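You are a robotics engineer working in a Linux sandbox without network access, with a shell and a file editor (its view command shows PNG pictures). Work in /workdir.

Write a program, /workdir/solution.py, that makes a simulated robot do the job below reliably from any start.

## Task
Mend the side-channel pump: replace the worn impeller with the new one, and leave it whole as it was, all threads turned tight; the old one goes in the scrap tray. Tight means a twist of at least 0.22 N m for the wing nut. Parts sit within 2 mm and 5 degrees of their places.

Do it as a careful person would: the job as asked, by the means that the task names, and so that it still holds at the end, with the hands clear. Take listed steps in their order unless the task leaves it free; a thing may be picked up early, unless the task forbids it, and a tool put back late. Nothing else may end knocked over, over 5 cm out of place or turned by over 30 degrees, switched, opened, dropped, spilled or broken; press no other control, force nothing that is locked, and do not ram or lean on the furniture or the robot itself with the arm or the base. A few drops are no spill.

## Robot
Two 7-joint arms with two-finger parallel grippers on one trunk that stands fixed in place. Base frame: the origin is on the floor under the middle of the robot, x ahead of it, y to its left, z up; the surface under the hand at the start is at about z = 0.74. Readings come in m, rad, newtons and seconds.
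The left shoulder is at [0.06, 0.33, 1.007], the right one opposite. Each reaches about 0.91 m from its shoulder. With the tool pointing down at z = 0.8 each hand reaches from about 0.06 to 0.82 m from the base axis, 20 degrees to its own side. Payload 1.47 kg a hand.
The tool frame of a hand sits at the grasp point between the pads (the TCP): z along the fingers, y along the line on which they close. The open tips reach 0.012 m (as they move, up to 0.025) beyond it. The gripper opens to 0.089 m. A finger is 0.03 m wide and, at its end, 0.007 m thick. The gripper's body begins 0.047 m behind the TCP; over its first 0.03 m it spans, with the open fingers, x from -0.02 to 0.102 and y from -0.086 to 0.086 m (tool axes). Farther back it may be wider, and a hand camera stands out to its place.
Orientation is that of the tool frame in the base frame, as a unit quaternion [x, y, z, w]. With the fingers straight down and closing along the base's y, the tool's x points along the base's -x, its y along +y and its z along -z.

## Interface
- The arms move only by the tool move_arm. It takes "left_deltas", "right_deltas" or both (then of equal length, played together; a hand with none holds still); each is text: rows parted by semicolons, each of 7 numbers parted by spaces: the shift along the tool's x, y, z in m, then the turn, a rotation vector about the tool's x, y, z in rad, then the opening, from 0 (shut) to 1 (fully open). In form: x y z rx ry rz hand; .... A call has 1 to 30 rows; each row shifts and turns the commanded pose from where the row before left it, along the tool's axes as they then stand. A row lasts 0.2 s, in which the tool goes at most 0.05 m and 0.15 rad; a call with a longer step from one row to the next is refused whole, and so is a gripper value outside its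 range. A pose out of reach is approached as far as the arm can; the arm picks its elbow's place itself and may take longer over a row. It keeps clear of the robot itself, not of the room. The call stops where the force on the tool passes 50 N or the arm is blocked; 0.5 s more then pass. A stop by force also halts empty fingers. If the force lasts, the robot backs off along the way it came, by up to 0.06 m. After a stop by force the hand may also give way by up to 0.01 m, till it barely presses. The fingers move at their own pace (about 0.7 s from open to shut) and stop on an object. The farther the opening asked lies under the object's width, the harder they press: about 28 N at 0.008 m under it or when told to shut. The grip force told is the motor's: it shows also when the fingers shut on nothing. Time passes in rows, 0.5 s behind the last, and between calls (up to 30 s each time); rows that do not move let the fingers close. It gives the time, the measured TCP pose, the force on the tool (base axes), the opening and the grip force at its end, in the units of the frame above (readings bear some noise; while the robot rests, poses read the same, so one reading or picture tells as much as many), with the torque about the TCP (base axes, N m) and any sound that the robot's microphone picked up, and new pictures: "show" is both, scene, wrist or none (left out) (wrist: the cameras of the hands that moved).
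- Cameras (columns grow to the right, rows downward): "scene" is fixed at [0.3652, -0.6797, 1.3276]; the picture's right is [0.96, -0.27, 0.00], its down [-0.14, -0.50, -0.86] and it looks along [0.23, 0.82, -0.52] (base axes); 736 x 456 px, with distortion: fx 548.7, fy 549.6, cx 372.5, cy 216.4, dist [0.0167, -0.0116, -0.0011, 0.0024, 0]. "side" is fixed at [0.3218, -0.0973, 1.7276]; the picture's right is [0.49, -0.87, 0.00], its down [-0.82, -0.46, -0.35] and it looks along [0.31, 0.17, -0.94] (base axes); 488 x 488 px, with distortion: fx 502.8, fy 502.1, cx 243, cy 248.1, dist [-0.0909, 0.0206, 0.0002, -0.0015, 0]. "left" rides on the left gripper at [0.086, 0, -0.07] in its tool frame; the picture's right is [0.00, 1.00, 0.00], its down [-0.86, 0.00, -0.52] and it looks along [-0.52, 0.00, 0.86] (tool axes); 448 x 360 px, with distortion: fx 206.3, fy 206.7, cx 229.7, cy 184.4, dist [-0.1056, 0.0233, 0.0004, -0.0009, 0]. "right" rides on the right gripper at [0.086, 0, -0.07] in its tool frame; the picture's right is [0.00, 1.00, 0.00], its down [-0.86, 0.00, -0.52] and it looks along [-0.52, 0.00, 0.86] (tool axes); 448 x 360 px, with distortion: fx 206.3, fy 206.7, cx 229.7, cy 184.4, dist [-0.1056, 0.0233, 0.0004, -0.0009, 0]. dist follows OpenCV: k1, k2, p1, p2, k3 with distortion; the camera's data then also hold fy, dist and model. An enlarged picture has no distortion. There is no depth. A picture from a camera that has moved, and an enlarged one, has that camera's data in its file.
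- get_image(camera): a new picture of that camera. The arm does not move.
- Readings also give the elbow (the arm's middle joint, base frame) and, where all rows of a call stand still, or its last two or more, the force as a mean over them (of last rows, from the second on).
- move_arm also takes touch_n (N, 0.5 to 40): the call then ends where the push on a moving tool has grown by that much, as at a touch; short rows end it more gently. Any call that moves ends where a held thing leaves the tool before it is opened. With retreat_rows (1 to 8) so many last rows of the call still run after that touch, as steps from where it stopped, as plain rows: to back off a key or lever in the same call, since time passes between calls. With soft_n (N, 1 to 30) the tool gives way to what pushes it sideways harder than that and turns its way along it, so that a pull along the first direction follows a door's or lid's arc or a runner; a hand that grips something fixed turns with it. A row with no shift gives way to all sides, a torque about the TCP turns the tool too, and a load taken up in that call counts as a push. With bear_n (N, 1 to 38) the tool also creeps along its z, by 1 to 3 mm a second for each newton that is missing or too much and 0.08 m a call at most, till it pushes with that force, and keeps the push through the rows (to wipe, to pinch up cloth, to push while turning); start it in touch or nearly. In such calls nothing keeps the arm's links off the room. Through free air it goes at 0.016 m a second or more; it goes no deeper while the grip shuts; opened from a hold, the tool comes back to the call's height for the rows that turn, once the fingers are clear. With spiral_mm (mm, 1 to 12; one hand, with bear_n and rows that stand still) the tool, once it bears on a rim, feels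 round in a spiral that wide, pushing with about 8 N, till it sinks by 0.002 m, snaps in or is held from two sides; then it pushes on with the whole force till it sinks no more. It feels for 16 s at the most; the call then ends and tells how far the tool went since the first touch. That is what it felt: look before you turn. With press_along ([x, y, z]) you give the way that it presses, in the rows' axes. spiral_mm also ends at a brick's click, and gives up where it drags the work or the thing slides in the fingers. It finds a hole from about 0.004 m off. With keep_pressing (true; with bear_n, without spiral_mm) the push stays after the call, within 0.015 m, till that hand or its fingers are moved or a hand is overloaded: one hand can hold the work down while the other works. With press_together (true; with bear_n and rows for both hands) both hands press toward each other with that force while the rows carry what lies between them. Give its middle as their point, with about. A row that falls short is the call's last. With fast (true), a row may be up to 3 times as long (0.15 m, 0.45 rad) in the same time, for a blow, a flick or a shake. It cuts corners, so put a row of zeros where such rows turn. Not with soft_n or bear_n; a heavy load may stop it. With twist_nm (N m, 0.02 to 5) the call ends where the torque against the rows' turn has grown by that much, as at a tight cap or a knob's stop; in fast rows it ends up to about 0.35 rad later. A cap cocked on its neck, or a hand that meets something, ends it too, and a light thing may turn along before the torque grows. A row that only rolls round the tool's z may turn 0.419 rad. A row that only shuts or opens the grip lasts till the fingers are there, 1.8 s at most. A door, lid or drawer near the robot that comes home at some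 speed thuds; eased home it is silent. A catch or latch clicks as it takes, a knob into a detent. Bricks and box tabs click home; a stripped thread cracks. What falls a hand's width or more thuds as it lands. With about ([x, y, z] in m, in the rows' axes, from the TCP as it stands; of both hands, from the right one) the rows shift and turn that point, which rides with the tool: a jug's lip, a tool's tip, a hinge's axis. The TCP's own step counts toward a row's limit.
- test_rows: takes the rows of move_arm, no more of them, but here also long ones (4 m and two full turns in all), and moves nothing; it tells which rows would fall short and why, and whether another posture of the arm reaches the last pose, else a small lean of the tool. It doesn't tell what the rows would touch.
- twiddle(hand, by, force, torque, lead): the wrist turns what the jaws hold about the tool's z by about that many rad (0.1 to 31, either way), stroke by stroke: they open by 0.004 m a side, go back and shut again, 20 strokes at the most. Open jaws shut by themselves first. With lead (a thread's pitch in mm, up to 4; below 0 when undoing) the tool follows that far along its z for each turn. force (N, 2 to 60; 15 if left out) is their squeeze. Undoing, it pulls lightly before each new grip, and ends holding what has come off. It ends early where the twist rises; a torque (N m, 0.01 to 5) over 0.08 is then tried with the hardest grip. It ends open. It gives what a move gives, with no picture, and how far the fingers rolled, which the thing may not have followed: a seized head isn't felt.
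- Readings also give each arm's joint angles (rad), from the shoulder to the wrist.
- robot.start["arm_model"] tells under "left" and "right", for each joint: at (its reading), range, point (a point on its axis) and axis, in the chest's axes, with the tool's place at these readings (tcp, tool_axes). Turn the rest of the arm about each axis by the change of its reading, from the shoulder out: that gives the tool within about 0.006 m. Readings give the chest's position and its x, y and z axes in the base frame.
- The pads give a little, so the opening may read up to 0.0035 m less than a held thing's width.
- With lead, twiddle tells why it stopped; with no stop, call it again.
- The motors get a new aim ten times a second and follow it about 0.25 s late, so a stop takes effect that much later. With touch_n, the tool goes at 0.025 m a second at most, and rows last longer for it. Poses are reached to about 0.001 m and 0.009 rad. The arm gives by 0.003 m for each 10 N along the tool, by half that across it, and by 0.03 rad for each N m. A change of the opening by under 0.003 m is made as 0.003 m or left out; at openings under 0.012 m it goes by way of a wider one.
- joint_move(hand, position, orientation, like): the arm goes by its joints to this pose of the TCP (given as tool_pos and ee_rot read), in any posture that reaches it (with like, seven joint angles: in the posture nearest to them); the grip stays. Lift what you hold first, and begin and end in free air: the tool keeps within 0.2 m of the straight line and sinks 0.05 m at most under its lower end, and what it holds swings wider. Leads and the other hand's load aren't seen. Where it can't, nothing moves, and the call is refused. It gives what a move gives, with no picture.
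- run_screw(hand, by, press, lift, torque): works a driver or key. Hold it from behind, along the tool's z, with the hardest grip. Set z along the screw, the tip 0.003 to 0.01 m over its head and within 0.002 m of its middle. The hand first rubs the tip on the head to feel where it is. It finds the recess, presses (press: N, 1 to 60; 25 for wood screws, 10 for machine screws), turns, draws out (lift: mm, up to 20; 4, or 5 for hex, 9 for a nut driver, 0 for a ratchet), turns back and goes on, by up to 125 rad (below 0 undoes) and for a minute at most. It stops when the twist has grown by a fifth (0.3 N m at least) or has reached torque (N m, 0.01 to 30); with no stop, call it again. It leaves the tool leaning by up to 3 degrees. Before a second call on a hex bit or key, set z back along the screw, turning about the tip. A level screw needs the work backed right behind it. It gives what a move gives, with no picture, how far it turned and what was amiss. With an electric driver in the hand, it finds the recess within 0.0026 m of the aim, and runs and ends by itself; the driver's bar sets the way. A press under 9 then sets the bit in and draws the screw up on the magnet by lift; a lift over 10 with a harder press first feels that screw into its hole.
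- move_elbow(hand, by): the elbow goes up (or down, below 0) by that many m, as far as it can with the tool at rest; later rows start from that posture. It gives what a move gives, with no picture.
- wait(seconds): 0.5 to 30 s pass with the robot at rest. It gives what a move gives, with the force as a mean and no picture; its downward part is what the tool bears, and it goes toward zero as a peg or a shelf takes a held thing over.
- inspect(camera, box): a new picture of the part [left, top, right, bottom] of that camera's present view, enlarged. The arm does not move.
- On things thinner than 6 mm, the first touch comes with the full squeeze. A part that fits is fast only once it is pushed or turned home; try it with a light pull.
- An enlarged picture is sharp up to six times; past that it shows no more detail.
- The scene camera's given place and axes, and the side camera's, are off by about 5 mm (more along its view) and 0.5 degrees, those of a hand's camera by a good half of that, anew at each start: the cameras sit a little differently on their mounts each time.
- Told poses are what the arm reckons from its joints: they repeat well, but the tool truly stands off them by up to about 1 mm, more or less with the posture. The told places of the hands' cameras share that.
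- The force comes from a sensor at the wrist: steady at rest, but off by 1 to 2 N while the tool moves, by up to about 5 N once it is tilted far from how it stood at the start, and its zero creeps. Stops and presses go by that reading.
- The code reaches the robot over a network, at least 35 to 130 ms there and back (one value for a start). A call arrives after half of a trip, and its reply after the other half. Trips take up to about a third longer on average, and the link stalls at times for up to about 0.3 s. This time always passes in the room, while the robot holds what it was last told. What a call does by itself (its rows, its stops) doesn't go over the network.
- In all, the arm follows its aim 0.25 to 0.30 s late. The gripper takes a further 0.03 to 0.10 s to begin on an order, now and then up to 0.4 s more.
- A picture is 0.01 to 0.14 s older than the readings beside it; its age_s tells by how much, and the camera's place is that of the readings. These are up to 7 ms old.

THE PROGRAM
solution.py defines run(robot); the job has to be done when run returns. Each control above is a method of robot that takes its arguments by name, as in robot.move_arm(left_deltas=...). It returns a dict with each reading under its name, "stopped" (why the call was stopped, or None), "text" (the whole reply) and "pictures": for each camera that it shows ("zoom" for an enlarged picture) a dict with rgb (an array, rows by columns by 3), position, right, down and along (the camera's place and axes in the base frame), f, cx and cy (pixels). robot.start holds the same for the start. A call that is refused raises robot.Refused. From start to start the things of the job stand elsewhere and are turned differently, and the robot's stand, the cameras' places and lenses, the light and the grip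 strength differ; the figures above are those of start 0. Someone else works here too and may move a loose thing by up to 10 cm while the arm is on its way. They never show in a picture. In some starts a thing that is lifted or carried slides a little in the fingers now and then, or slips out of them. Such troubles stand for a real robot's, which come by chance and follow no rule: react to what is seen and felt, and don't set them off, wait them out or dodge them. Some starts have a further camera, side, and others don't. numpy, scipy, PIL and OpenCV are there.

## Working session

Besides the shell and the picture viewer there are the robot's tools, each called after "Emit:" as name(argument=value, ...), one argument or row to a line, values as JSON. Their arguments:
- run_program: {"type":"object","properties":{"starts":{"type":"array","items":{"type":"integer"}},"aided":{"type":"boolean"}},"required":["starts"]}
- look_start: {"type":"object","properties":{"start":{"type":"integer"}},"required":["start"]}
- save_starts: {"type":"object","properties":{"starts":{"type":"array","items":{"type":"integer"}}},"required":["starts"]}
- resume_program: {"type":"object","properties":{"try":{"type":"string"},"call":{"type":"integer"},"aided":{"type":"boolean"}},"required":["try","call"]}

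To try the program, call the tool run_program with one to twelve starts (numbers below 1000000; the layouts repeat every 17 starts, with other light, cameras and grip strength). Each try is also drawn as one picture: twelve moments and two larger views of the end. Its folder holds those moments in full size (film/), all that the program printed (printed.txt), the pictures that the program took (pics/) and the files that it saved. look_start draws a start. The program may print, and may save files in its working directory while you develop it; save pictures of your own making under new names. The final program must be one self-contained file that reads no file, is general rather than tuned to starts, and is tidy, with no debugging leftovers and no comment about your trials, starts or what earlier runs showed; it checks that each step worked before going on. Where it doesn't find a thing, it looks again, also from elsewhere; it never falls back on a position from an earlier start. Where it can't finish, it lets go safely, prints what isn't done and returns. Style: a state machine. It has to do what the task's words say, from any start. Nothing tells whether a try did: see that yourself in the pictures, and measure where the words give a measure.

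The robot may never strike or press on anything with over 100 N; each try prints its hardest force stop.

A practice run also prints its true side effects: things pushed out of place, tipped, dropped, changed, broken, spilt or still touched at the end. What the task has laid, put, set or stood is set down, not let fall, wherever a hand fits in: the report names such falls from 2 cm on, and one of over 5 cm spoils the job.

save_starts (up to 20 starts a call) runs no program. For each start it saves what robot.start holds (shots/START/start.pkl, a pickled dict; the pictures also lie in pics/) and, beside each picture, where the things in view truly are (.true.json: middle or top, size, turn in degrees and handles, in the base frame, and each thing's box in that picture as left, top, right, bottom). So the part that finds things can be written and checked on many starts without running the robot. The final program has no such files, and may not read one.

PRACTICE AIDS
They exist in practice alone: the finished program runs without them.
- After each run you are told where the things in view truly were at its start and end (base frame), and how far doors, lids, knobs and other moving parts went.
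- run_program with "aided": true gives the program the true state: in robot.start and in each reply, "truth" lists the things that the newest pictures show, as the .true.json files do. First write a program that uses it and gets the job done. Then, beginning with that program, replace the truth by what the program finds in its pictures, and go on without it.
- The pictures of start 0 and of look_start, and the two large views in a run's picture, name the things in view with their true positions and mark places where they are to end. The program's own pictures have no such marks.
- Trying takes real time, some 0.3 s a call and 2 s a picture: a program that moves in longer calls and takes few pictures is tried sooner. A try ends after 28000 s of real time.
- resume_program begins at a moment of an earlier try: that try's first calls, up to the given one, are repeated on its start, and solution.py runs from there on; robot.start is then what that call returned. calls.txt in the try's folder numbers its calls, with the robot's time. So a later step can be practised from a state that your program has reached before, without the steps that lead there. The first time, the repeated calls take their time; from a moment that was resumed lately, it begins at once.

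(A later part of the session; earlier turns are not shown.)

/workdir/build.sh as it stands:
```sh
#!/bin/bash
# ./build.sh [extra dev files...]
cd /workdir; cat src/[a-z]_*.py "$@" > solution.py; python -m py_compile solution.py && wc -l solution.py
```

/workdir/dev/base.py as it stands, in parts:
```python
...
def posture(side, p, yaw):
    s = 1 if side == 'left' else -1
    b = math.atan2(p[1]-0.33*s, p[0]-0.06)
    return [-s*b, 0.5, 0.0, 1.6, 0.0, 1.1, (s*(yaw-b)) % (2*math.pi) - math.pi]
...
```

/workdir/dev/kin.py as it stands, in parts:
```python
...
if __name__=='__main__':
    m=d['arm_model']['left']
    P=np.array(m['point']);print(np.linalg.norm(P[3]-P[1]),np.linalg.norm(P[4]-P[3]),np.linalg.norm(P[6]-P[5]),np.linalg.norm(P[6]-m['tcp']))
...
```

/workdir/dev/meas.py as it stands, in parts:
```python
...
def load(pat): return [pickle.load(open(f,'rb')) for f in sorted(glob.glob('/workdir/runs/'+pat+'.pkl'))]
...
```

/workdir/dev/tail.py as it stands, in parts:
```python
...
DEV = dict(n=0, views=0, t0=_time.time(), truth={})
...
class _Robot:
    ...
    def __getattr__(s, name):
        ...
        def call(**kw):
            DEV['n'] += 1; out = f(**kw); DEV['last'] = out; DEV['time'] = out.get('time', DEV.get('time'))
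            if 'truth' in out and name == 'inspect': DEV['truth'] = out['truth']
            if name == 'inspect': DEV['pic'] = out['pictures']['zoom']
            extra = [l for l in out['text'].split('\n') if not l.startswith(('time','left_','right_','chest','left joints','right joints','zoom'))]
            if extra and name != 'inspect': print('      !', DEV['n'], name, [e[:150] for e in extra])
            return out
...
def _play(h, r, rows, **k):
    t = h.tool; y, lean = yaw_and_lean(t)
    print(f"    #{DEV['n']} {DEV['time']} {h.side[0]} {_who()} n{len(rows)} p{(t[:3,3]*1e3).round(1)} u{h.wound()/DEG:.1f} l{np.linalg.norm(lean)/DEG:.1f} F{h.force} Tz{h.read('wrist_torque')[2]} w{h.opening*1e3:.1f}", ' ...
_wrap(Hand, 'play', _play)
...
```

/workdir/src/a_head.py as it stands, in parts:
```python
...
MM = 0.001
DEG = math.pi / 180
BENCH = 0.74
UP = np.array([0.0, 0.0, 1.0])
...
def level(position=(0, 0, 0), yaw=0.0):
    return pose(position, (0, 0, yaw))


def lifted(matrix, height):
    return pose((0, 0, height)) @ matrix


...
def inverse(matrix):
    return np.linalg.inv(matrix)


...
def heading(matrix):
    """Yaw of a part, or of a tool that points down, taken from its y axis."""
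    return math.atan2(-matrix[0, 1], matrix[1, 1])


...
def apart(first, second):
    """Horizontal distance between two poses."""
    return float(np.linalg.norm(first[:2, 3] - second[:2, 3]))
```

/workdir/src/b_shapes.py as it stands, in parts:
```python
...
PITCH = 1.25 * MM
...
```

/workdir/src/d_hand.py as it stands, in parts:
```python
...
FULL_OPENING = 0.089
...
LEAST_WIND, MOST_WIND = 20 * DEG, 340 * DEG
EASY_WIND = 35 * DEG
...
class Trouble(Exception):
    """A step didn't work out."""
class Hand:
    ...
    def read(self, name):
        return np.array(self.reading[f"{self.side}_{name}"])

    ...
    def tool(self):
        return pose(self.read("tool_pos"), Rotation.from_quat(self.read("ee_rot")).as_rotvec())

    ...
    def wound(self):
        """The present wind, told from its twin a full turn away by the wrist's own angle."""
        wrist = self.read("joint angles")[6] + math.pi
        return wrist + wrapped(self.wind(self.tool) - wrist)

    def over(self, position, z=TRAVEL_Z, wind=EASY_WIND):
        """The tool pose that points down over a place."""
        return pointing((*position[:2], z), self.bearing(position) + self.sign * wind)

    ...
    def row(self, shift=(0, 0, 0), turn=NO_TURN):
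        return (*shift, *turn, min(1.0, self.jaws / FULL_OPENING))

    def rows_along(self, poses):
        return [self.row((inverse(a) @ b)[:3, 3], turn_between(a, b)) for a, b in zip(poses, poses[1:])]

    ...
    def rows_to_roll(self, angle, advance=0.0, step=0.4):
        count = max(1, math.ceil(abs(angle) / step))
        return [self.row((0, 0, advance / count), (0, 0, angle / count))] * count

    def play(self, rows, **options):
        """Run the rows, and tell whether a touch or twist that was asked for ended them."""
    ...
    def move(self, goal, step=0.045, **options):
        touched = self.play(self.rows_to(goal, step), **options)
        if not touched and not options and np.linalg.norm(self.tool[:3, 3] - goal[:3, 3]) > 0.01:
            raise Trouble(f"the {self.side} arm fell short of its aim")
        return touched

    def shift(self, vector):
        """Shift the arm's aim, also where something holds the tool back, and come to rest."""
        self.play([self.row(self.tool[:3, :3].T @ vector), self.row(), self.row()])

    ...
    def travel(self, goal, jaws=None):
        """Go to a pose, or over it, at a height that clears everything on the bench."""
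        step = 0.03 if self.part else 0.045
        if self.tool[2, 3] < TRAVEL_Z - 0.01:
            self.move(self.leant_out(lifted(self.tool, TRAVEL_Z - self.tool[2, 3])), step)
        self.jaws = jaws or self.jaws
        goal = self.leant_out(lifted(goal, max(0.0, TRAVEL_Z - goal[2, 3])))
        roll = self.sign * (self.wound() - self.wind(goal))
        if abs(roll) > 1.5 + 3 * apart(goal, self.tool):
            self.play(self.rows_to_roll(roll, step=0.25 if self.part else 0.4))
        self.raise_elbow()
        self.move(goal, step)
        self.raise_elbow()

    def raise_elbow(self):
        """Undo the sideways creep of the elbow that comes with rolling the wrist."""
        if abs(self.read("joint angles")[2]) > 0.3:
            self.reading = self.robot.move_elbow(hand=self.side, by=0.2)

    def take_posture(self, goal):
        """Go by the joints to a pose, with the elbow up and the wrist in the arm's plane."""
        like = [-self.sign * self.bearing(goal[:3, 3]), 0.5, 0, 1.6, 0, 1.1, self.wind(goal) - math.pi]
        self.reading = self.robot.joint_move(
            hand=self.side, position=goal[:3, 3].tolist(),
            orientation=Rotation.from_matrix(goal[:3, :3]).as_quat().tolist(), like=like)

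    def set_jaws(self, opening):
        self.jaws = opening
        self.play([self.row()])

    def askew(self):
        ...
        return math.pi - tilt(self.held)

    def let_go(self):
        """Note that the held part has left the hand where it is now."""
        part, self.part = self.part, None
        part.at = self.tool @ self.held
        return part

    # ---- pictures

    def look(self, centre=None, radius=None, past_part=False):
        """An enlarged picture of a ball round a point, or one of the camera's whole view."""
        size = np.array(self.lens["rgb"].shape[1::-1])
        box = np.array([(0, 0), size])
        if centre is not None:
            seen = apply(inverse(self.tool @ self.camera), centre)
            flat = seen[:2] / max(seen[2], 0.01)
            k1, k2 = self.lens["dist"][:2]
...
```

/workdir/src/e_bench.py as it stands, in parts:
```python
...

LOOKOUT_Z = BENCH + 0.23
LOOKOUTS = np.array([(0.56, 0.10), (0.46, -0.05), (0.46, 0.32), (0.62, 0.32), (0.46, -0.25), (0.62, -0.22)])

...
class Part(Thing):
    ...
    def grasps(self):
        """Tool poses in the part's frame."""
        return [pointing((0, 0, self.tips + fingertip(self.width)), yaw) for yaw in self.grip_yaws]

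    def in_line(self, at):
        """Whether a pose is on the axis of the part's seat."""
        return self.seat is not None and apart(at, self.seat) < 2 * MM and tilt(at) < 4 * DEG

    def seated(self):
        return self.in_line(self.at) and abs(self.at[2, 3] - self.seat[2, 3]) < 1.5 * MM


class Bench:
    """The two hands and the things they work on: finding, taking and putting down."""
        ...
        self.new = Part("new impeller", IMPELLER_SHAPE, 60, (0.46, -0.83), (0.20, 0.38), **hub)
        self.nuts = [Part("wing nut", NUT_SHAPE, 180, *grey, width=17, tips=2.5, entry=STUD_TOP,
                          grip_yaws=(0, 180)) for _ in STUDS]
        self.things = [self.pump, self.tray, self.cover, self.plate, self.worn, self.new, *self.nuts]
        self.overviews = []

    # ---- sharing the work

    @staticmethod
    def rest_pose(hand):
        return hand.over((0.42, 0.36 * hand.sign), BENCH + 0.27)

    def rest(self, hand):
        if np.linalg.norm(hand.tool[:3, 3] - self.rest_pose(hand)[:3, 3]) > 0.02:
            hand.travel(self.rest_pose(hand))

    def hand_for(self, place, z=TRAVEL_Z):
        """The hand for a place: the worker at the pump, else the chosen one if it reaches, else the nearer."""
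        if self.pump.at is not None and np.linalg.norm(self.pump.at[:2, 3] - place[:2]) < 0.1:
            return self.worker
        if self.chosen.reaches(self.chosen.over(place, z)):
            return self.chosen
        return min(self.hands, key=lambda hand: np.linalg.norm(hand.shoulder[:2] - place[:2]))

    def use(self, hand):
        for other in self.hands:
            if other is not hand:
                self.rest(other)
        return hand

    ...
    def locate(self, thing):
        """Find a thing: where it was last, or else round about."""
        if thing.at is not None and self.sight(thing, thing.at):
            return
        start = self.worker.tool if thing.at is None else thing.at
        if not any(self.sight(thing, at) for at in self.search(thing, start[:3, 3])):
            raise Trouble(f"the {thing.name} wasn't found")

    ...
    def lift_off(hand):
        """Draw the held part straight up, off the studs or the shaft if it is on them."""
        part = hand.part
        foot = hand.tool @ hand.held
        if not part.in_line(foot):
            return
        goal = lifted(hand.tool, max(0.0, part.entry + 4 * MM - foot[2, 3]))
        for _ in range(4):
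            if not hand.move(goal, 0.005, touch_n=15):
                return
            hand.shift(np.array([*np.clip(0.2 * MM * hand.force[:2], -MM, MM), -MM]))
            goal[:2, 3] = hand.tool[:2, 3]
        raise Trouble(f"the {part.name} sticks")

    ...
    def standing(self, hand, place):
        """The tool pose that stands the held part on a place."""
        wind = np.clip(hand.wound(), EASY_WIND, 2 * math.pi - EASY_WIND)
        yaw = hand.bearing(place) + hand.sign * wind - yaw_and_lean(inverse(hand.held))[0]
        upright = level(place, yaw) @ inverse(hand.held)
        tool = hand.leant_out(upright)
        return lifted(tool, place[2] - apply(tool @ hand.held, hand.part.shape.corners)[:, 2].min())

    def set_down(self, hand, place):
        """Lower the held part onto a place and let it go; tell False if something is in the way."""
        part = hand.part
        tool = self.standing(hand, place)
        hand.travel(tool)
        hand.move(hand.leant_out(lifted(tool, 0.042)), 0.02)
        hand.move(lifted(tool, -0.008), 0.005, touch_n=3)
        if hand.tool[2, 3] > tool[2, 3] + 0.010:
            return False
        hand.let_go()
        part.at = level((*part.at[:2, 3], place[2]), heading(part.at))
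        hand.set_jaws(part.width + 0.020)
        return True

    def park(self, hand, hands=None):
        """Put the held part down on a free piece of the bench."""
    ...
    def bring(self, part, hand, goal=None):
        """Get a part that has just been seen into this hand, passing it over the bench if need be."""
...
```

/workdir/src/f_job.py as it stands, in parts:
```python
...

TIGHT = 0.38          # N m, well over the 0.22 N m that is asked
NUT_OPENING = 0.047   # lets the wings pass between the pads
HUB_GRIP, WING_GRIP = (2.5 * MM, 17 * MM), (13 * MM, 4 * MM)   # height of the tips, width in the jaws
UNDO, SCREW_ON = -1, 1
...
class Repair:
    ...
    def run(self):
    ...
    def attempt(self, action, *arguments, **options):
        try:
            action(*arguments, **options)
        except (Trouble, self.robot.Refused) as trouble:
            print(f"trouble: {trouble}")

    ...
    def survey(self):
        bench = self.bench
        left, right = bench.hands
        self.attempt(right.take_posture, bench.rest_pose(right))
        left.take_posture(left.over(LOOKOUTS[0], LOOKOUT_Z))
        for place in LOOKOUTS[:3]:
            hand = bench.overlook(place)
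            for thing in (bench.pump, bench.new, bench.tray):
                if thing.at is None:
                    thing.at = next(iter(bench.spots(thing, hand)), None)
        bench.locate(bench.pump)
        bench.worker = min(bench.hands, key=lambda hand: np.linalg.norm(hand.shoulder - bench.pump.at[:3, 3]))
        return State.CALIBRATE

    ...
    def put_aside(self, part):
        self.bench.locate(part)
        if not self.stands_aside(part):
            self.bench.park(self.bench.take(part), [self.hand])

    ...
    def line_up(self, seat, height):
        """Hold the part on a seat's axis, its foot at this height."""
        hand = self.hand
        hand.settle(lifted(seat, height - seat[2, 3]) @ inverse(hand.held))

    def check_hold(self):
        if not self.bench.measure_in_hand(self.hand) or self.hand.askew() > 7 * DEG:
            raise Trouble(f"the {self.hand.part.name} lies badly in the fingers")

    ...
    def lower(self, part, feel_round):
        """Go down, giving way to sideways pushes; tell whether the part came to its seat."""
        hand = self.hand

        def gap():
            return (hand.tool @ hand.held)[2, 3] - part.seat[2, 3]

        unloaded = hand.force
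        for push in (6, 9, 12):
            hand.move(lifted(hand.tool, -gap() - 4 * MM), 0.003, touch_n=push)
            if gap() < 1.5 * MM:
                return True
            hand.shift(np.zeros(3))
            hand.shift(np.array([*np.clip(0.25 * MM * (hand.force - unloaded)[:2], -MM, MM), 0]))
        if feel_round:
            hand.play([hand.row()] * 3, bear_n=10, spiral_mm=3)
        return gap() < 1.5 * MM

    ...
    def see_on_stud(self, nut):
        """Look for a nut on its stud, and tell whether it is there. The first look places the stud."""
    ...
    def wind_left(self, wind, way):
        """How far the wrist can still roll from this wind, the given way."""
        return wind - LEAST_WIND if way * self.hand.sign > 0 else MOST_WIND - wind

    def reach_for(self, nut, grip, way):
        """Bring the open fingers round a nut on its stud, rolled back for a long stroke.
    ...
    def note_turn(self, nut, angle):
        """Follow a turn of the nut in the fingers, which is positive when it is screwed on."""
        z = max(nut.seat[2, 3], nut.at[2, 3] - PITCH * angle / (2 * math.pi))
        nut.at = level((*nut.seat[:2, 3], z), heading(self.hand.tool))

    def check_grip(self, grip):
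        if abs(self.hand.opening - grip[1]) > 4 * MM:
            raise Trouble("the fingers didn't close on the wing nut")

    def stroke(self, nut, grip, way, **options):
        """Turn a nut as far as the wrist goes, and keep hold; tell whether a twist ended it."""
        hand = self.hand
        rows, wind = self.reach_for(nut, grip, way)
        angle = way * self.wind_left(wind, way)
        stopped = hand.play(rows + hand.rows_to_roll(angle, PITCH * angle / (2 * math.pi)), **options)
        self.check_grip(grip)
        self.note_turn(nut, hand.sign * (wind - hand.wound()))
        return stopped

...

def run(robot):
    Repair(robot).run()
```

```bash
cd /workdir
python - <<'E'
import pickle
s=pickle.load(open('shots/0/start.pkl','rb'))
print(s['arm_model']['left']['range'])
s=open('/workdir/src/d_hand.py').read()
a=s.index("        roll = self.sign * (self.wound()"); b=s.index("    def take_posture")
s=s[:a]+'''        roll = self.sign * (self.wound() - self.wind(goal))
        if abs(roll) > 1 + 4 * apart(goal, self.tool):
            rolled = goal if self.outreach(goal) > self.outreach(self.tool) else self.tool
            self.move(rolled @ level(yaw=-roll * (rolled is goal)), step) if rolled is goal else None
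        self.move(goal, step)

'''+s[b:]
E
python - <<'E'
s=open('/workdir/src/d_hand.py').read()
a=s.index("        roll = self.sign * (self.wound()"); b=s.index("    def take_posture")
s=s[:a]+'''        roll = self.sign * (self.wound() - self.wind(goal))
        if abs(roll) > 1 + 4 * apart(goal, self.tool):
            self.play(self.rows_to_roll(roll, step=0.25 if self.part else 0.4))
        if apart(goal, self.tool) > 0.05:
            self.raise_elbow()
        self.move(goal, step)
        self.raise_elbow()

    def elbow_swing(self):
        """How far the elbow stands out of the upright plane through shoulder and tool."""
        bearing = self.bearing(self.tool[:3, 3])
        return abs((self.read("elbow") - self.shoulder) @ (-math.sin(bearing), math.cos(bearing), 0))

    def raise_elbow(self):
        """Undo the sideways creep of the elbow that comes with rolling the wrist."""
        if self.elbow_swing() > 0.08:
            self.reading = self.robot.move_elbow(hand=self.side, by=0.2)

    def contorted(self):
        """Whether the shoulder has wound up so far that the arm needs a new posture."""
        return abs(self.read("joint angles")[0] + self.sign * self.bearing(self.tool[:3, 3])) > 1.2

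'''+s[b:]
open('/workdir/src/d_hand.py','w').write(s)

s=open('/workdir/src/e_bench.py').read()
a=s.index("    @staticmethod\n    def rest_pose"); b=s.index("    def hand_for")
s=s[:a]+'''    @staticmethod
    def rest(hand):
        """Move a hand out of the way, to its own side."""
        place = REST * (1, hand.sign)
        if np.linalg.norm(hand.tool[:2, 3] - place) > 0.02:
            hand.travel(hand.over(place, LOOKOUT_Z, hand.easy_wind()))
        if hand.contorted():
            hand.take_posture(hand.tool)

'''+s[b:]
s=s.replace('''LOOKOUT_Z = BENCH + 0.23
''','''REST = np.array((0.58, 0.48))
LOOKOUT_Z = BENCH + 0.23
''')
s=s.replace('''            if other is not hand:
                self.rest(other)''','''            if other is not hand or (hand.contorted() and not hand.part):
                self.rest(other)''')
s=s.replace('''        wind = np.clip(hand.wound(), EASY_WIND, 2 * math.pi - EASY_WIND)
        yaw = hand.bearing(place) + hand.sign * wind -''','''        yaw = hand.bearing(place) + hand.sign * hand.easy_wind() -''')
s=s.replace("< 1.5 * MM\n\n\nclass Bench","< 2.5 * MM\n\n\nclass Bench")
s=s.replace("apart(at, self.seat) < 2 * MM and","apart(at, self.seat) < 3 * MM and")
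s=s.replace('''        raise Trouble(f"the {part.name} sticks")''','''        hand.release()
        raise Trouble(f"the {part.name} sticks")''')
s=s.replace('''        hand.let_go()
        part.at = level((*part.at[:2, 3], place[2]), heading(part.at))
        hand.set_jaws(part.width + 0.020)
''','''        hand.release()
        part.at = level((*part.at[:2, 3], place[2]), heading(part.at))
''')
open('/workdir/src/e_bench.py','w').write(s)

s=open('/workdir/src/d_hand.py').read()
s=s.replace('''    def over(self, position''','''    def easy_wind(self):
        """The present wind, kept away from the wrist's stops."""
        return float(np.clip(self.wound(), EASY_WIND, 2 * math.pi - EASY_WIND))

    def over(self, position''')
s=s.replace('''    # ---- pictures
''','''    def release(self):
        self.let_go()
        self.set_jaws(min(FULL_OPENING, self.opening + 0.020))

    # ---- pictures
''')
open('/workdir/src/d_hand.py','w').write(s)

s=open('/workdir/src/f_job.py').read()
s=s.replace("self.attempt(right.take_posture, bench.rest_pose(right))","self.attempt(right.take_posture, right.over(REST * (1, -1), LOOKOUT_Z))")
s=s.replace("np.clip(hand.wound(), EASY_WIND, 2 * math.pi - EASY_WIND)","hand.easy_wind()")
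s=s.replace('''                hand.let_go()
                hand.set_jaws(part.width + 0.020)
''','''                hand.release()
''')
s=s.replace("gap() < 1.5 * MM","gap() < 2.5 * MM").replace("-gap() - 4 * MM","-gap() - 5 * MM")
s=s.replace('''TIGHT = 0.38          # N m, well over the 0.22 N m that is asked
''','''TIGHT = 0.42          # N m, well over the 0.22 N m that is asked
RAMP = 0.7            # N m for each rad that a nut is turned on once it bears on the cover
FREE_RUN = 5.7 * MM   # how far a nut that has just taken can be run down without meeting the cover
''')
a=s.index("    def stroke(self"); b=s.index("def run(robot)")
s=s[:a]+'''    def stroke(self, nut, grip, way):
        """Give a nut half a turn, or as much of it as the wrist can, and keep hold."""
        hand = self.hand
        rows, wind = self.reach_for(nut, grip, way)
        angle = way * min(math.pi, self.wind_left(wind, way))
        jammed = hand.play(rows + hand.rows_to_roll(angle, PITCH * angle / (2 * math.pi)), touch_n=20)
        self.check_grip(grip)
        self.note_turn(nut, hand.sign * (wind - hand.wound()))
        if jammed:
            raise Trouble("a wing nut doesn't turn freely")

    def comes_off(self, nut):
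        """Pull lightly at the nut in the fingers. If the thread holds it, ease off again."""
        hand = self.hand
        height, force = hand.tool[2, 3], hand.force[2]
        hand.shift(4 * MM * UP)
        if hand.tool[2, 3] > height + 1.5 * MM and hand.force[2] > force - 2.5:
            if not hand.part:
                hand.part, hand.held = nut, inverse(nut.grasps()[0])
            return True
        hand.play([hand.row((0, 0, 4 * MM))])
        return False

    def take_nut_off(self, nut):
        if not self.see_on_stud(nut):
            if nut.seat is None:
                raise Trouble("a wing nut isn't seen on its stud")
            self.bench.locate(nut)
        if not nut.in_line(nut.at):
            return self.put_aside(nut)
        if nut.seated():
            self.stroke(nut, WING_GRIP, UNDO)
        for _ in range(20):
            self.stroke(nut, HUB_GRIP, UNDO)
            if nut.at[2, 3] > nut.entry - 2 * MM and self.comes_off(nut):
                return self.bench.park(self.hand)
        raise Trouble("a wing nut doesn't come off")

    def start_thread(self, nut):
        """Set the held nut on its stud and turn it until a light pull shows that the thread took."""
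        hand = self.hand
        wind = LEAST_WIND + 200 * DEG if hand.sign > 0 else MOST_WIND - 200 * DEG
        hand.travel(hand.over(nut.seat[:3, 3], wind=wind))
        for dx, dy in ((0, 0), (0, 0), (1, 0), (-1, 0), (0, 1), (0, -1)):
            self.check_hold()
            place = nut.seat[:3, 3] + (dx * MM, dy * MM, 0)
            self.line_up(level(place, hand.bearing(place) + hand.sign * wind), nut.entry + 3 * MM)
            hand.move(lifted(hand.tool, -8 * MM), 0.0015, touch_n=3)
            foot = hand.tool @ hand.held
            turning = [foot @ level((0, 0, -PITCH * angle / (2 * math.pi)), -angle) @ inverse(hand.held)
                       for angle in np.linspace(0, 200 * DEG, 26)]
            hand.play([hand.row((0, 0, 1.2 * MM))] + hand.rows_along(turning), twist_nm=0.25)
            if not self.comes_off(nut):
                hand.let_go()
                nut.at = level(nut.seat[:3, 3] + (FREE_RUN + 0.6 * MM) * UP, heading(nut.at))
                return
        raise Trouble("a wing nut's thread doesn't take")

    def run_nut_on(self, nut):
        """Screw a nut down until it is just short of the cover."""
        hand = self.hand
        if not self.see_on_stud(nut):
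            self.bench.locate(nut)
        if nut.in_line(nut.at):
            hand.play(self.reach_for(nut, HUB_GRIP, SCREW_ON)[0])
            self.check_grip(HUB_GRIP)
            self.comes_off(nut)
        else:
            self.bench.bring(nut, hand)
        free_run = nut.at[2, 3] - nut.seat[2, 3] - 1.5 * MM
        if hand.part:
            self.start_thread(nut)
            free_run = FREE_RUN
        for _ in range(int(free_run / (PITCH / 2))):
            self.stroke(nut, WING_GRIP, SCREW_ON)
        hand.set_jaws(NUT_OPENING)

    def turn_tight(self, nut):
        """Turn a nut by its wings, in ever smaller steps, until it is tight or the wrist goes no further.
        Returns the twist that the wrist feels.
        """
        hand = self.hand
        rows, wind = self.reach_for(nut, WING_GRIP, SCREW_ON)
        unloaded = hand.read("wrist_torque")[2]
        hand.play(rows)
        self.check_grip(WING_GRIP)
        twist, step = 0.0, 3 * DEG
        while twist < TIGHT and step < self.wind_left(hand.wound(), SCREW_ON) and hand.opening < 0.008:
            hand.play(hand.rows_to_roll(step, PITCH * step / (2 * math.pi), 0.15))
            twist = hand.read("wrist_torque")[2] - unloaded
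            if twist > TIGHT - 0.1:
                twist = hand.twist(4) - unloaded
            step = max(4 * DEG, (TIGHT - max(0.0, twist)) / RAMP)
        self.note_turn(nut, hand.sign * (wind - hand.wound()))
        hand.set_jaws(NUT_OPENING)
        return twist

    def tighten_nut(self, nut):
        if not self.see_on_stud(nut):
            raise Trouble("a wing nut isn't seen on its stud")
        for _ in range(8):
            twist = self.turn_tight(nut)
            if twist >= TIGHT:
                break
        if twist < 0.75 * TIGHT:
            raise Trouble("a wing nut doesn't get tight")
        if not (self.see_on_stud(nut) and nut.seated()):
            raise Trouble("a wing nut isn't down on the cover")
        print(f"a wing nut is tight at {twist:.2f} N m")


'''+s[b:]
open('/workdir/src/f_job.py','w').write(s)
s=open('/workdir/dev/tail.py').read()
s=s.replace('''w{h.opening*1e3:.1f}",''','''w{h.opening*1e3:.1f} e{h.elbow_swing()*1e3:.0f} j{h.read('joint angles')[:3].round(1)}",''')
s=s.replace("[e[:150] for e in extra]","[e.split('; the commanded')[0][:150] for e in extra]").replace("('time','left_'","('stops so far','time','left_'")
s=s.replace("if extra and name != 'inspect':","extra = [e for e in extra if 'as was asked' not in e]\n            if name in ('joint_move', 'move_elbow'): print('      *', DEV['n'], name, kw['hand'], np.array(out[kw['hand']+'_joint angles']))\n            if extra and name != 'inspect':")
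open('/workdir/dev/tail.py','w').write(s)
E
./build.sh dev/tail.py
```

```text
[[-3.05433, 3.05433], [-2.02458, 2.05949], [-3.05433, 3.05433], [-0.05236, 3.15905], [-3.05433, 3.05433], [-1.65806, 3.10669], [-3.05433, 3.05433]]
1490 solution.py
```

Emit:
run_program(
  starts=[18,36,63],
  aided=true,
)

```text
start 18: the program ran to its end; ended at 303 s after 316 calls; force stops 0; side effects: none; picture: runs/016_start18/film.png
truly, at the start (base frame, m): new impeller middle [0.611, -0.13, 0.754], turned 169.0 degrees; port plate middle [0.67, 0.05, 0.793], turned -90.0 degrees; pump cover middle [0.67, 0.05, 0.808], turned -90.0 degrees; wing nut middle [0.67, 0.112, 0.818], turned -90.0 degrees; wing nut middle [0.67, -0.012, 0.818], turned -90.0 degrees; worn impeller middle [0.67, 0.05, 0.784], turned -90.0 degrees; scrap tray top [0.69, -0.3, 0.744], turned 90.0 degrees
truly, at the end (base frame, m): new impeller middle [0.611, -0.13, 0.754], turned 169.0 degrees; port plate middle [0.67, 0.05, 0.793], turned -90.0 degrees; pump cover middle [0.67, 0.05, 0.808], turned -90.0 degrees; wing nut middle [0.67, 0.112, 0.818], turned -90.0 degrees; wing nut middle [0.501, -0.081, 0.747], turned 64.0 degrees; worn impeller middle [0.67, 0.05, 0.784], turned -90.0 degrees; scrap tray top [0.69, -0.3, 0.744], turned 90.0 degrees; scrap tray middle [0.69, -0.3, 0.757], turned -90.0 degrees
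 0.747], 64.0, 119)]
    #307 294.3 l travel<rest n5 p[580.1 479.5 969.7] u325.0 l0.5 F[-0.3  0.1  0.2] Tz0.01 w88.8 e54 j[ 0.4  0.3 -0.8] 
    #308 296.1 r travel<hover n6 p[ 459.5 -249.4  968.8] u35.3 l0.5 F[-0.2 -0.1 -0.1] Tz0.0 w88.8 e32 j[-0.3 -0.2  0.5] 
   view 199 #309 right overlook<search j[-0.31 -0.24  0.48  2.26  0.11  1.09 -2.62]
   view 200 #310 right spots<search j[-0.31 -0.24  0.48  2.26  0.11  1.09 -2.62]
     match v200 NUT_SHAPE [ 683.1 -180.8  740. ] y-2.6 t0.0 = 0.02
     like v200 wing nut [ 683.1 -180.8  740. ] y-2.6 t0.0 = 0.00 (m 0.02 share 0.00 tint [-0.02 -0.  ]) [([0.67, 0.112, 0.818], -90.0, 0), ([0.501, -0.081, 0.747], 64.0, 119)]
   view 201 #311 right spots<search j[-0.31 -0.24  0.48  2.26  0.11  1.09 -2.62]
     match v201 NUT_SHAPE [496.1 -73.9 740. ] y78.1 t0.0 = 0.25
     like v201 wing nut [496.1 -73.9 740. ] y78.1 t0.0 = 0.25 (m 0.25 share 0.65 tint [0.16 0.05]) [([0.67, 0.112, 0.818], -90.0, 0), ([0.501, -0.081, 0.747], 64.0, 119)]
   view 202 #312 right spots<search j[-0.31 -0.24  0.48  2.26  0.11  1.09 -2.62]
     match v202 NUT_SHAPE [ 565.1 -521.5  740. ] y139.5 t0.0 = 0.50
     like v202 wing nut [ 565.1 -521.5  740. ] y139.5 t0.0 = 0.50 (m 0.50 share 1.00 tint [ 0.27 -0.01]) [([0.67, 0.112, 0.818], -90.0, 0), ([0.501, -0.081, 0.747], 64.0, 119)]
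   view 203 #313 right spots<search j[-0.31 -0.24  0.48  2.26  0.11  1.09 -2.62]
     match v203 NUT_SHAPE [735.9 -22.3 740. ] y47.1 t0.0 = 0.24
     like v203 wing nut [735.9 -22.3 740. ] y47.1 t0.0 = 0.24 (m 0.24 share 0.73 tint [0.24 0.04]) [([0.67, 0.112, 0.818], -90.0, 0), ([0.501, -0.081, 0.747], 64.0, 119)]
    #314 300.4 r travel<hover n7 p[ 565.  -520.8  876. ] u34.8 l0.3 F[ 0.1 -0.1 -0.1] Tz0.0 w88.8 e19 j[-0.6  0.3  0.2] 
   view 204 #315 right sight<locate j[-0.58  0.34  0.24  1.89 -0.09  0.93 -2.47]
     match v204 NUT_SHAPE [ 591.1 -522.9  742.3] y-124.1 t1.9 = 0.08
     like v204 wing nut [ 591.1 -522.9  742.3] y-124.1 t1.9 = 0.00 (m 0.08 share 0.00 tint [-0.02 -0.01]) [([0.67, 0.112, 0.818], -90.0, 0), ([0.501, -0.081, 0.747], 64.0, 119)]
trouble: the wing nut wasn't found
    #316 302.7 r travel<rest n3 p[ 580.4 -481.   969. ] u35.3 l0.3 F[-0.1  0.   0. ] Tz0.0 w88.8 e16 j[-0.5  0.3  0.3] 
not done: take the wing nuts off; take the cover off; take the port plate off; put the worn impeller in the scrap tray; put the new impeller on the shaft; put the port plate back; put the cover back; screw the wing nuts on; tighten the wing nuts
END 316 302.7 real 522

start 36: the program ran to its end; ended at 617 s after 357 calls; force stops 0; side effects: none; picture: runs/016_start36/film.png
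truly, at the start (base frame, m): new impeller middle [0.723, 0.116, 0.754], turned -70.0 degrees; port plate middle [0.62, 0.15, 0.793], turned -90.0 degrees; pump cover middle [0.62, 0.15, 0.808], turned -90.0 degrees; wing nut middle [0.62, 0.212, 0.818], turned -90.0 degrees; wing nut middle [0.62, 0.088, 0.818], turned -90.0 degrees; worn impeller middle [0.62, 0.15, 0.784], turned -90.0 degrees; scrap tray top [0.64, -0.2, 0.744], turned 90.0 degrees; scrap tray middle [0.64, -0.2, 0.757], turned -90.0 degrees
truly, at the end (base frame, m): new impeller middle [0.62, 0.15, 0.784], turned -90.0 degrees; port plate middle [0.62, 0.15, 0.793], turned -90.0 degrees; pump cover middle [0.62, 0.151, 0.808], turned -90.0 degrees; wing nut middle [0.62, 0.212, 0.818], turned -17.0 degrees; wing nut middle [0.62, 0.088, 0.818], turned -36.0 degrees; worn impeller middle [0.64, -0.197, 0.758], turned -146.0 degrees; scrap tray top [0.64, -0.2, 0.744], turned 90.0 degrees; scrap tray middle [0.64, -0.2, 0.757], turned -90.0 degrees; carton of drain cocks middle [0.975, -0.47, 0.77], turned -95.0 degrees
  #331 582.7 l turn_tight<tighten_nut n4 p[620.2 212.8 845. ] u224.8 l0.2 F[2.7 1.8 0.6] Tz0.04 w4.1 e4 j[0.2 0.5 0. ] 
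    #332 584.1 l turn_tight<tighten_nut n4 p[620.2 213.  844.9] u194.3 l0.2 F[3.2 1.8 0.7] Tz0.03 w4.1 e13 j[0.1 0.5 0.1] 
    #333 585.5 l turn_tight<tighten_nut n4 p[620.2 213.1 844.7] u163.1 l0.2 F[4.3 1.4 0.7] Tz0.03 w4.1 e27 j[-0.   0.5  0.3] 
    #334 586.9 l turn_tight<tighten_nut n4 p[620.2 213.2 844.5] u132.0 l0.1 F[4.  1.4 0.5] Tz0.04 w4.1 e37 j[-0.1  0.5  0.3] 
    #335 588.3 l turn_tight<tighten_nut n4 p[620.1 213.2 844.4] u101.6 l0.2 F[4.3 1.8 0.6] Tz0.03 w4.1 e47 j[-0.2  0.5  0.4] 
    #336 589.7 l turn_tight<tighten_nut n4 p[620.2 213.2 844.3] u70.8 l0.3 F[2.6 3.1 0.5] Tz0.04 w4.1 e58 j[-0.2  0.5  0.5] 
    #337 591.1 l turn_tight<tighten_nut n4 p[620.1 213.2 844.1] u40.5 l0.2 F[4.4 1.6 0.7] Tz0.08 w4.1 e71 j[-0.3  0.6  0.6] 
    #338 592.7 l set_jaws<turn_tight n1 p[620.5 213.3 843.6] u40.4 l0.2 F[0.11 0.75 0.63] Tz-0.01 w47.2 e71 j[-0.3  0.6  0.6] 
    #339 595.2 l reach_for<turn_tight n9 p[619.5 212.  845.6] u220.6 l0.2 F[-0.4  0.7  0.7] Tz-0.02 w47.2 e6 j[0.2 0.5 0.1] 
    #340 596.7 l turn_tight<tighten_nut n2 p[619.7 212.8 845.3] u220.8 l0.2 F[-2.5  1.3  1.7] Tz0.03 w4.1 e6 j[0.2 0.5 0.1] 
    #341 597.5 l turn_tight<tighten_nut n1 p[619.7 212.9 845.3] u217.8 l0.2 F[-0.6  0.6  0.6] Tz0.08 w4.1 e7 j[0.2 0.5 0.1] 
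    #342 599.7 l turn_tight<tighten_nut n4 p[619.6 213.1 845.2] u192.0 l0.1 F[-2.1  1.9  0.7] Tz0.35 w4.3 e14 j[0.1 0.5 0.1] 
     twist 4 0.177
    #347 605.1 l turn_tight<tighten_nut n3 p[619.8 213.2 845.1] u174.7 l0.3 F[-5.2  4.6  1.7] Tz0.69 w4.8 e19 j[0.  0.5 0.2] 
     twist 4 0.535
    #352 611.4 l set_jaws<turn_tight n1 p[619.8 212.6 844.8] u173.4 l0.3 F[-0.55  1.04  0.69] Tz-0.01 w47.2 e20 j[0.  0.5 0.2] 
    #353 612.3 l travel<hover n1 p[619.9 212.5 877.1] u173.4 l0.3 F[0.2 0.7 0.6] Tz-0.01 w47.2 e19 j[0.  0.4 0.2] 
    #354 614.3 l travel<hover n7 p[620.3 212.8 877.3] u34.8 l0.3 F[-0.1  0.7  0.8] Tz-0.01 w88.8 e63 j[-0.3  0.5  0.6] 
    #355 615.1 l travel<hover n1 p[619.6 212.1 877.3] u35.0 l0.3 F[-0.3  0.5  0.7] Tz-0.01 w88.8 e63 j[-0.3  0.5  0.6] 
   view 41 #356 left see_on_stud<tighten_nut j[-0.31  0.51  0.62  1.73 -0.34  1.02 -2.31]
     match v41 NUT_SHAPE [619.9 212.4 806.7] y-17.1 t0.1 = 0.74
a wing nut is tight at 0.56 N m
done: tighten the wing nuts
    #357 617.4 l travel<rest n7 p[580.5 479.3 968.6] u34.9 l0.6 F[-0.6  0.4  1. ] Tz0.0 w88.8 e28 j[-0.7  0.3  0.5] 
END 357 617.4 real 905

start 63: the program ran to its end; ended at 616 s after 367 calls; force stops 0; side effects: none; picture: runs/016_start63/film.png
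truly, at the start (base frame, m): new impeller middle [0.648, 0.023, 0.754], turned -74.0 degrees; port plate middle [0.62, 0.15, 0.793], turned -90.0 degrees; pump cover middle [0.62, 0.15, 0.808], turned -90.0 degrees; wing nut middle [0.62, 0.212, 0.818], turned -90.0 degrees; wing nut middle [0.62, 0.088, 0.818], turned -90.0 degrees; worn impeller middle [0.62, 0.15, 0.784], turned -90.0 degrees; scrap tray top [0.64, -0.2, 0.744], turned 90.0 degrees
truly, at the end (base frame, m): new impeller middle [0.62, 0.15, 0.784], turned -90.0 degrees; port plate middle [0.621, 0.15, 0.793], turned -90.0 degrees; pump cover middle [0.62, 0.15, 0.808], turned -90.0 degrees; wing nut middle [0.62, 0.212, 0.818], turned -10.0 degrees; wing nut middle [0.62, 0.088, 0.818], turned -40.0 degrees; worn impeller middle [0.641, -0.198, 0.758], turned -154.0 degrees; scrap tray top [0.64, -0.2, 0.744], turned 90.0 degrees; leaflet middle [0.832, 0.26, 0.873], turned -88.0 degrees; scrap tray middle [0.64, -0.2, 0.757], turned -90.0 degrees; carton of drain cocks middle [0.975, -0.47, 0.77], turned -95.0 degrees
1 584.0 l turn_tight<tighten_nut n4 p[620.6 212.4 844.2] u221.6 l0.4 F[5.2 0.4 0.4] Tz0.04 w4.0 e4 j[0.2 0.5 0. ] 
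    #342 585.4 l turn_tight<tighten_nut n4 p[620.7 212.1 844.1] u189.6 l0.5 F[ 5.9 -0.9  0.4] Tz0.03 w4.0 e14 j[0.1 0.5 0.1] 
    #343 586.7 l turn_tight<tighten_nut n4 p[620.4 211.2 844.1] u157.1 l0.4 F[ 5.8 -0.9  0.4] Tz0.04 w4.0 e24 j[0.  0.5 0.2] 
    #344 588.1 l turn_tight<tighten_nut n4 p[620.  210.9 844. ] u125.1 l0.3 F[ 4.8 -2.3  0.4] Tz0.04 w4.0 e34 j[-0.1  0.5  0.3] 
    #345 589.7 l turn_tight<tighten_nut n4 p[619.5 211.  844. ] u93.1 l0.3 F[ 2.8 -1.3  0.4] Tz0.04 w4.0 e50 j[-0.2  0.5  0.4] 
    #346 591.1 l turn_tight<tighten_nut n4 p[619.  211.2 843.9] u61.0 l0.3 F[ 2.5 -1.7  0.3] Tz0.02 w4.0 e61 j[-0.3  0.5  0.5] 
    #347 592.6 l turn_tight<tighten_nut n4 p[618.7 211.3 843.8] u28.1 l0.2 F[-1.7 -0.8  0.2] Tz0.14 w4.0 e74 j[-0.3  0.6  0.6] 
    #348 593.8 l set_jaws<turn_tight n1 p[619.6 212.8 845.4] u27.7 l0.1 F[-0.43 -0.14 -0.12] Tz0.0 w46.8 e74 j[-0.3  0.6  0.6] 
    #349 596.1 l reach_for<turn_tight n9 p[618.8 212.8 844.6] u208.4 l0.0 F[-0.2  0.   0.3] Tz0.0 w46.8 e8 j[0.1 0.5 0.1] 
    #350 597.5 l turn_tight<tighten_nut n2 p[619.8 211.9 846.1] u207.8 l0.0 F[-1.7 -0.4  1.5] Tz0.07 w4.0 e8 j[0.1 0.5 0.1] 
    #351 598.3 l turn_tight<tighten_nut n1 p[619.8 211.9 846.1] u205.0 l0.0 F[-2.6 -0.3  2. ] Tz0.22 w4.0 e9 j[0.1 0.5 0.1] 
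    #352 599.3 l turn_tight<tighten_nut n2 p[619.7 211.9 846.1] u189.1 l0.1 F[-0.3 -0.5  0.9] Tz0.52 w4.3 e14 j[0.1 0.5 0.1] 
     twist 4 0.325
    #357 604.3 l turn_tight<tighten_nut n1 p[619.7 211.9 846.1] u181.7 l0.1 F[ 1.9 -0.7  0.3] Tz0.66 w4.3 e16 j[0.1 0.5 0.2] 
     twist 4 0.435
    #362 609.7 l set_jaws<turn_tight n1 p[619.8 211.9 846.1] u180.4 l0.1 F[-0.22 -0.02  0.36] Tz0.0 w46.4 e17 j[0.1 0.5 0.2] 
    #363 610.4 l travel<hover n1 p[618.9 212.3 876.6] u180.4 l0.1 F[0.  0.1 0.3] Tz0.0 w46.4 e16 j[0.1 0.4 0.2] 
    #364 612.6 l travel<hover n7 p[619.8 211.7 876.7] u325.2 l0.2 F[-0.3  0.1  0.5] Tz0.0 w88.9 e22 j[ 0.4  0.4 -0.2] 
    #365 613.3 l travel<hover n1 p[619.3 212.5 877.2] u324.9 l0.1 F[-0.1  0.2  0.4] Tz0.0 w88.9 e23 j[ 0.4  0.4 -0.2] 
   view 44 #366 left see_on_stud<tighten_nut j[ 0.41  0.44 -0.24  1.74  0.12  0.98  2.45]
     match v44 NUT_SHAPE [619.  212.1 807.7] y170.1 t0.1 = 0.78
a wing nut is tight at 0.43 N m
done: tighten the wing nuts
    #367 615.6 l travel<rest n7 p[579.8 479.7 969.2] u324.7 l0.5 F[0.  0.  0.2] Tz0.0 w88.9 e27 j[ 0.1  0.3 -0.5] 
END 367 615.6 real 893
```

```bash
cd /workdir; for s in 36 63; do echo "--- $s"; grep -n "trouble\|^==\|tight at\|IN HAND\|  \*\|  !" runs/016_start$s/printed.txt | cut -c1-140; done; echo; grep -n -m1 -B14 -A8 "trouble" runs/016_start18/printed.txt | cut -c1-220
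```

```text
--- 36
1:== survey call 0 t=None real 0
2:      * 1 joint_move right [-0.43  0.24  0.17  1.74 -0.04  1.17 -2.5 ]
3:      * 2 joint_move left [ 0.25  0.27  0.21  1.69 -0.07  1.18 -2.49]
24:== calibrate call 13 t=13.8 real 19
48:== undo_nuts call 28 t=26.5 real 37
87:== undo_nuts call 65 t=115.3 real 158
128:== lift_cover call 103 t=203.7 real 299
145:== lift_plate call 116 t=222.6 real 328
162:== scrap_worn call 129 t=242.2 real 354
204:== fit_new call 161 t=288.0 real 418
222:     IN HAND True new impeller [-0.71 -0.61 40.48] askew 0.1
234:== fit_plate call 181 t=314.0 real 454
248:     IN HAND True port plate [ 0.37 -0.25 31.35] askew 0.2
259:== fit_cover call 197 t=334.0 real 483
273:     IN HAND True cover [ 0.74 -1.13 47.  ] askew 0.1
287:== run_nuts_on call 216 t=356.4 real 519
301:     IN HAND True wing nut [ 0.42  0.66 26.08] askew 0.1
328:== run_nuts_on call 251 t=437.8 real 639
344:     IN HAND True wing nut [ 0.51  0.59 28.48] askew 0.4
348:      ! 266 move_arm ['left hand out of reach, approached as far as the arm can: row 11 (row 11: joint 7 at its end (1 is at the shoulde
372:== tighten call 287 t=524.4 real 745
375:      * 290 move_elbow left [-0.3   0.5   0.6   1.73 -0.32  1.01 -2.32]
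376:      ! 290 move_elbow ['left hand out of reach, approached as far as the arm can: row 1']
403:a wing nut is tight at 0.51 N m
404:== tighten call 320 t=567.6 real 812
408:trouble: a wing nut isn't seen on its stud
409:== tighten call 322 t=569.1 real 814
440:a wing nut is tight at 0.56 N m
--- 63
1:== survey call 0 t=None real 0
2:      * 1 joint_move right [-0.41  0.24  0.15  1.74 -0.04  1.17 -2.51]
3:      * 2 joint_move left [ 0.24  0.28  0.22  1.69 -0.07  1.19 -2.48]
24:== calibrate call 13 t=13.3 real 19
48:== undo_nuts call 28 t=25.7 real 37
87:== undo_nuts call 65 t=114.5 real 154
128:== lift_cover call 103 t=202.6 real 288
135:      * 108 move_elbow left [ 0.48  0.48 -0.2   1.67  0.11  1.    2.5 ]
136:      ! 108 move_elbow ['left hand out of reach, approached as far as the arm can: row 1']
147:== lift_plate call 117 t=223.3 real 319
160:      ! 128 move_arm ['heard: thud', 'stopped in row 4 (left hand): the held thing left the tool']
161:trouble: the port plate slipped out of the fingers
163:== lift_plate call 129 t=239.5 real 338
179:== scrap_worn call 137 t=244.6 real 347
220:== fit_new call 168 t=290.3 real 411
238:     IN HAND True new impeller [-0.22 -1.06 40.85] askew 0.3
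252:== fit_plate call 190 t=315.4 real 445
266:     IN HAND True port plate [-1.21 -0.75 32.06] askew 0.3
278:== fit_cover call 207 t=336.7 real 476
292:     IN HAND True cover [-0.68 -0.58 45.77] askew 0.2
306:== run_nuts_on call 226 t=359.0 real 510
320:     IN HAND True wing nut [-0.16 -0.17 26.07] askew 0.5
345:== run_nuts_on call 259 t=437.1 real 630
362:     IN HAND True wing nut [-0.23 -0.48 27.02] askew 0.2
369:      ! 278 move_arm ['left hand out of reach, approached as far as the arm can: row 11 (row 11: joint 7 at its end (1 is at the shoulde
393:== tighten call 299 t=527.6 real 741
396:      * 302 move_elbow left [-0.27  0.48  0.56  1.74 -0.29  1.   -2.34]
397:      ! 302 move_elbow ['left hand out of reach, approached as far as the arm can: row 1']
424:a wing nut is tight at 0.69 N m
425:== tighten call 332 t=570.4 real 807
456:a wing nut is tight at 0.43 N m

70-    #49 85.2 l stroke<take_nut_off n10 p[669.9 -13.1 840.6] u300.2 l0.0 F[ 0.2 -3.  -0.1] Tz-0.02 w16.8 e42 j[ 0.8  1.1 -0.6] 
71-    #50 88.2 l reach_for<stroke n9 p[670.2 -11.7 841.3] u119.6 l0.3 F[ 0.   0.  -0.4] Tz0.01 w46.7 e6 j[ 0.5  1.  -0.1] 
72-    #51 91.1 l stroke<take_nut_off n10 p[670.4 -12.6 840.3] u300.7 l0.4 F[-4.8 -0.4 -0.1] Tz-0.02 w16.8 e39 j[ 0.8  1.1 -0.6] 
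73-    #52 92.3 l shift<comes_off n3 p[670.4 -12.6 840.3] u300.8 l0.5 F[-2.13 -1.86 -4.29] Tz-0.01 w16.8 e39 j[ 0.8  1.1 -0.6] 
74-    #53 93.1 l comes_off<take_nut_off n1 p[670.4 -12.6 840.3] u300.8 l0.5 F[-4.3 -0.7  0.1] Tz0.01 w16.8 e39 j[ 0.8  1.1 -0.6] 
75-    #54 96.3 l reach_for<stroke n9 p[670.9 -12.  841.8] u119.9 l0.3 F[-0.4 -0.3 -0.1] Tz0.0 w46.7 e7 j[ 0.5  1.  -0.1] 
76-    #55 99.3 l stroke<take_nut_off n10 p[670.2 -13.1 841.7] u301.0 l0.4 F[-0.7 -3.1 -0.3] Tz-0.03 w16.8 e38 j[ 0.7  1.  -0.5] 
77-    #56 100.5 l shift<comes_off n3 p[670.3 -13.1 841.8] u301.1 l0.5 F[ 0.12 -3.66 -3.57] Tz-0.03 w16.8 e37 j[ 0.7  1.  -0.5] 
78-    #57 101.3 l comes_off<take_nut_off n1 p[670.3 -13.  841.8] u301.3 l0.7 F[-1.6 -2.8 -0.1] Tz0.01 w16.8 e41 j[ 0.8  1.1 -0.6] 
79-    #58 104.1 l reach_for<stroke n9 p[671.1 -11.6 842.7] u120.3 l0.0 F[-0.2 -0.1 -0.1] Tz0.0 w46.7 e3 j[ 0.5  1.  -0. ] 
80-    #59 107.0 l stroke<take_nut_off n10 p[670.3 -11.8 842.4] u301.2 l0.3 F[-0.1  0.2 -0.3] Tz0.01 w16.8 e38 j[ 0.7  1.1 -0.5] 
81-    #60 108.2 l shift<comes_off n3 p[671.  -11.6 846.7] u301.0 l0.3 F[-0.21 -0.09 -0.32] Tz0.0 w16.8 e37 j[ 0.7  1.1 -0.5] 
82-    #61 109.2 l travel<set_down n2 p[670.7 -11.3 877. ] u301.0 l0.3 F[-0.2 -0.4 -0.1] Tz0.0 w16.8 e32 j[ 0.7  1.  -0.5] 
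83-      ! 62 move_arm ['heard: thud', 'stopped in row 5 (left hand): the held thing left the tool']
84:trouble: the wing nut slipped out of the fingers
85-    #63 112.3 l set_jaws<empty_hands n1 p[540.   44.8 877. ] u300.9 l0.2 F[-0.1  -0.09  0.18] Tz0.0 w46.4 e68 j[ 1.1  0.5 -0.7] 
86-== undo_nuts call 63 t=112.3 real 154
87-    #64 113.5 l travel<hover n3 p[540.4  44.4 887.2] u325.1 l0.2 F[-0.2 -0.1  0. ] Tz0.01 w88.8 e75 j[ 1.2  0.5 -0.8] 
88-   view 15 #65 left sight<locate j[ 1.19  0.49 -0.76  1.77  0.39  1.04  2.28]
89-     match v15 NUT_SHAPE [553.   20.6 852. ] y61.9 t3.3 = 0.19
90-     like v15 wing nut [553.   20.6 852. ] y61.9 t3.3 = 0.00 (m 0.19 share 0.00 tint [ 0.01 -0.02]) [([0.67, 0.112, 0.818], -90.0, 0), ([0.501, -0.081, 0.747], 64.0, 119)]
91-    #66 114.8 l travel<hover n2 p[539.7  45.9 970. ] u324.9 l0.2 F[-0.3  0.  -0.3] Tz0.0 w88.8 e61 j[ 1.2  0.4 -0.8] 
92-   view 16 #67 left overlook<search j[ 1.2   0.39 -0.8   1.66  0.3   1.22  2.33]
```

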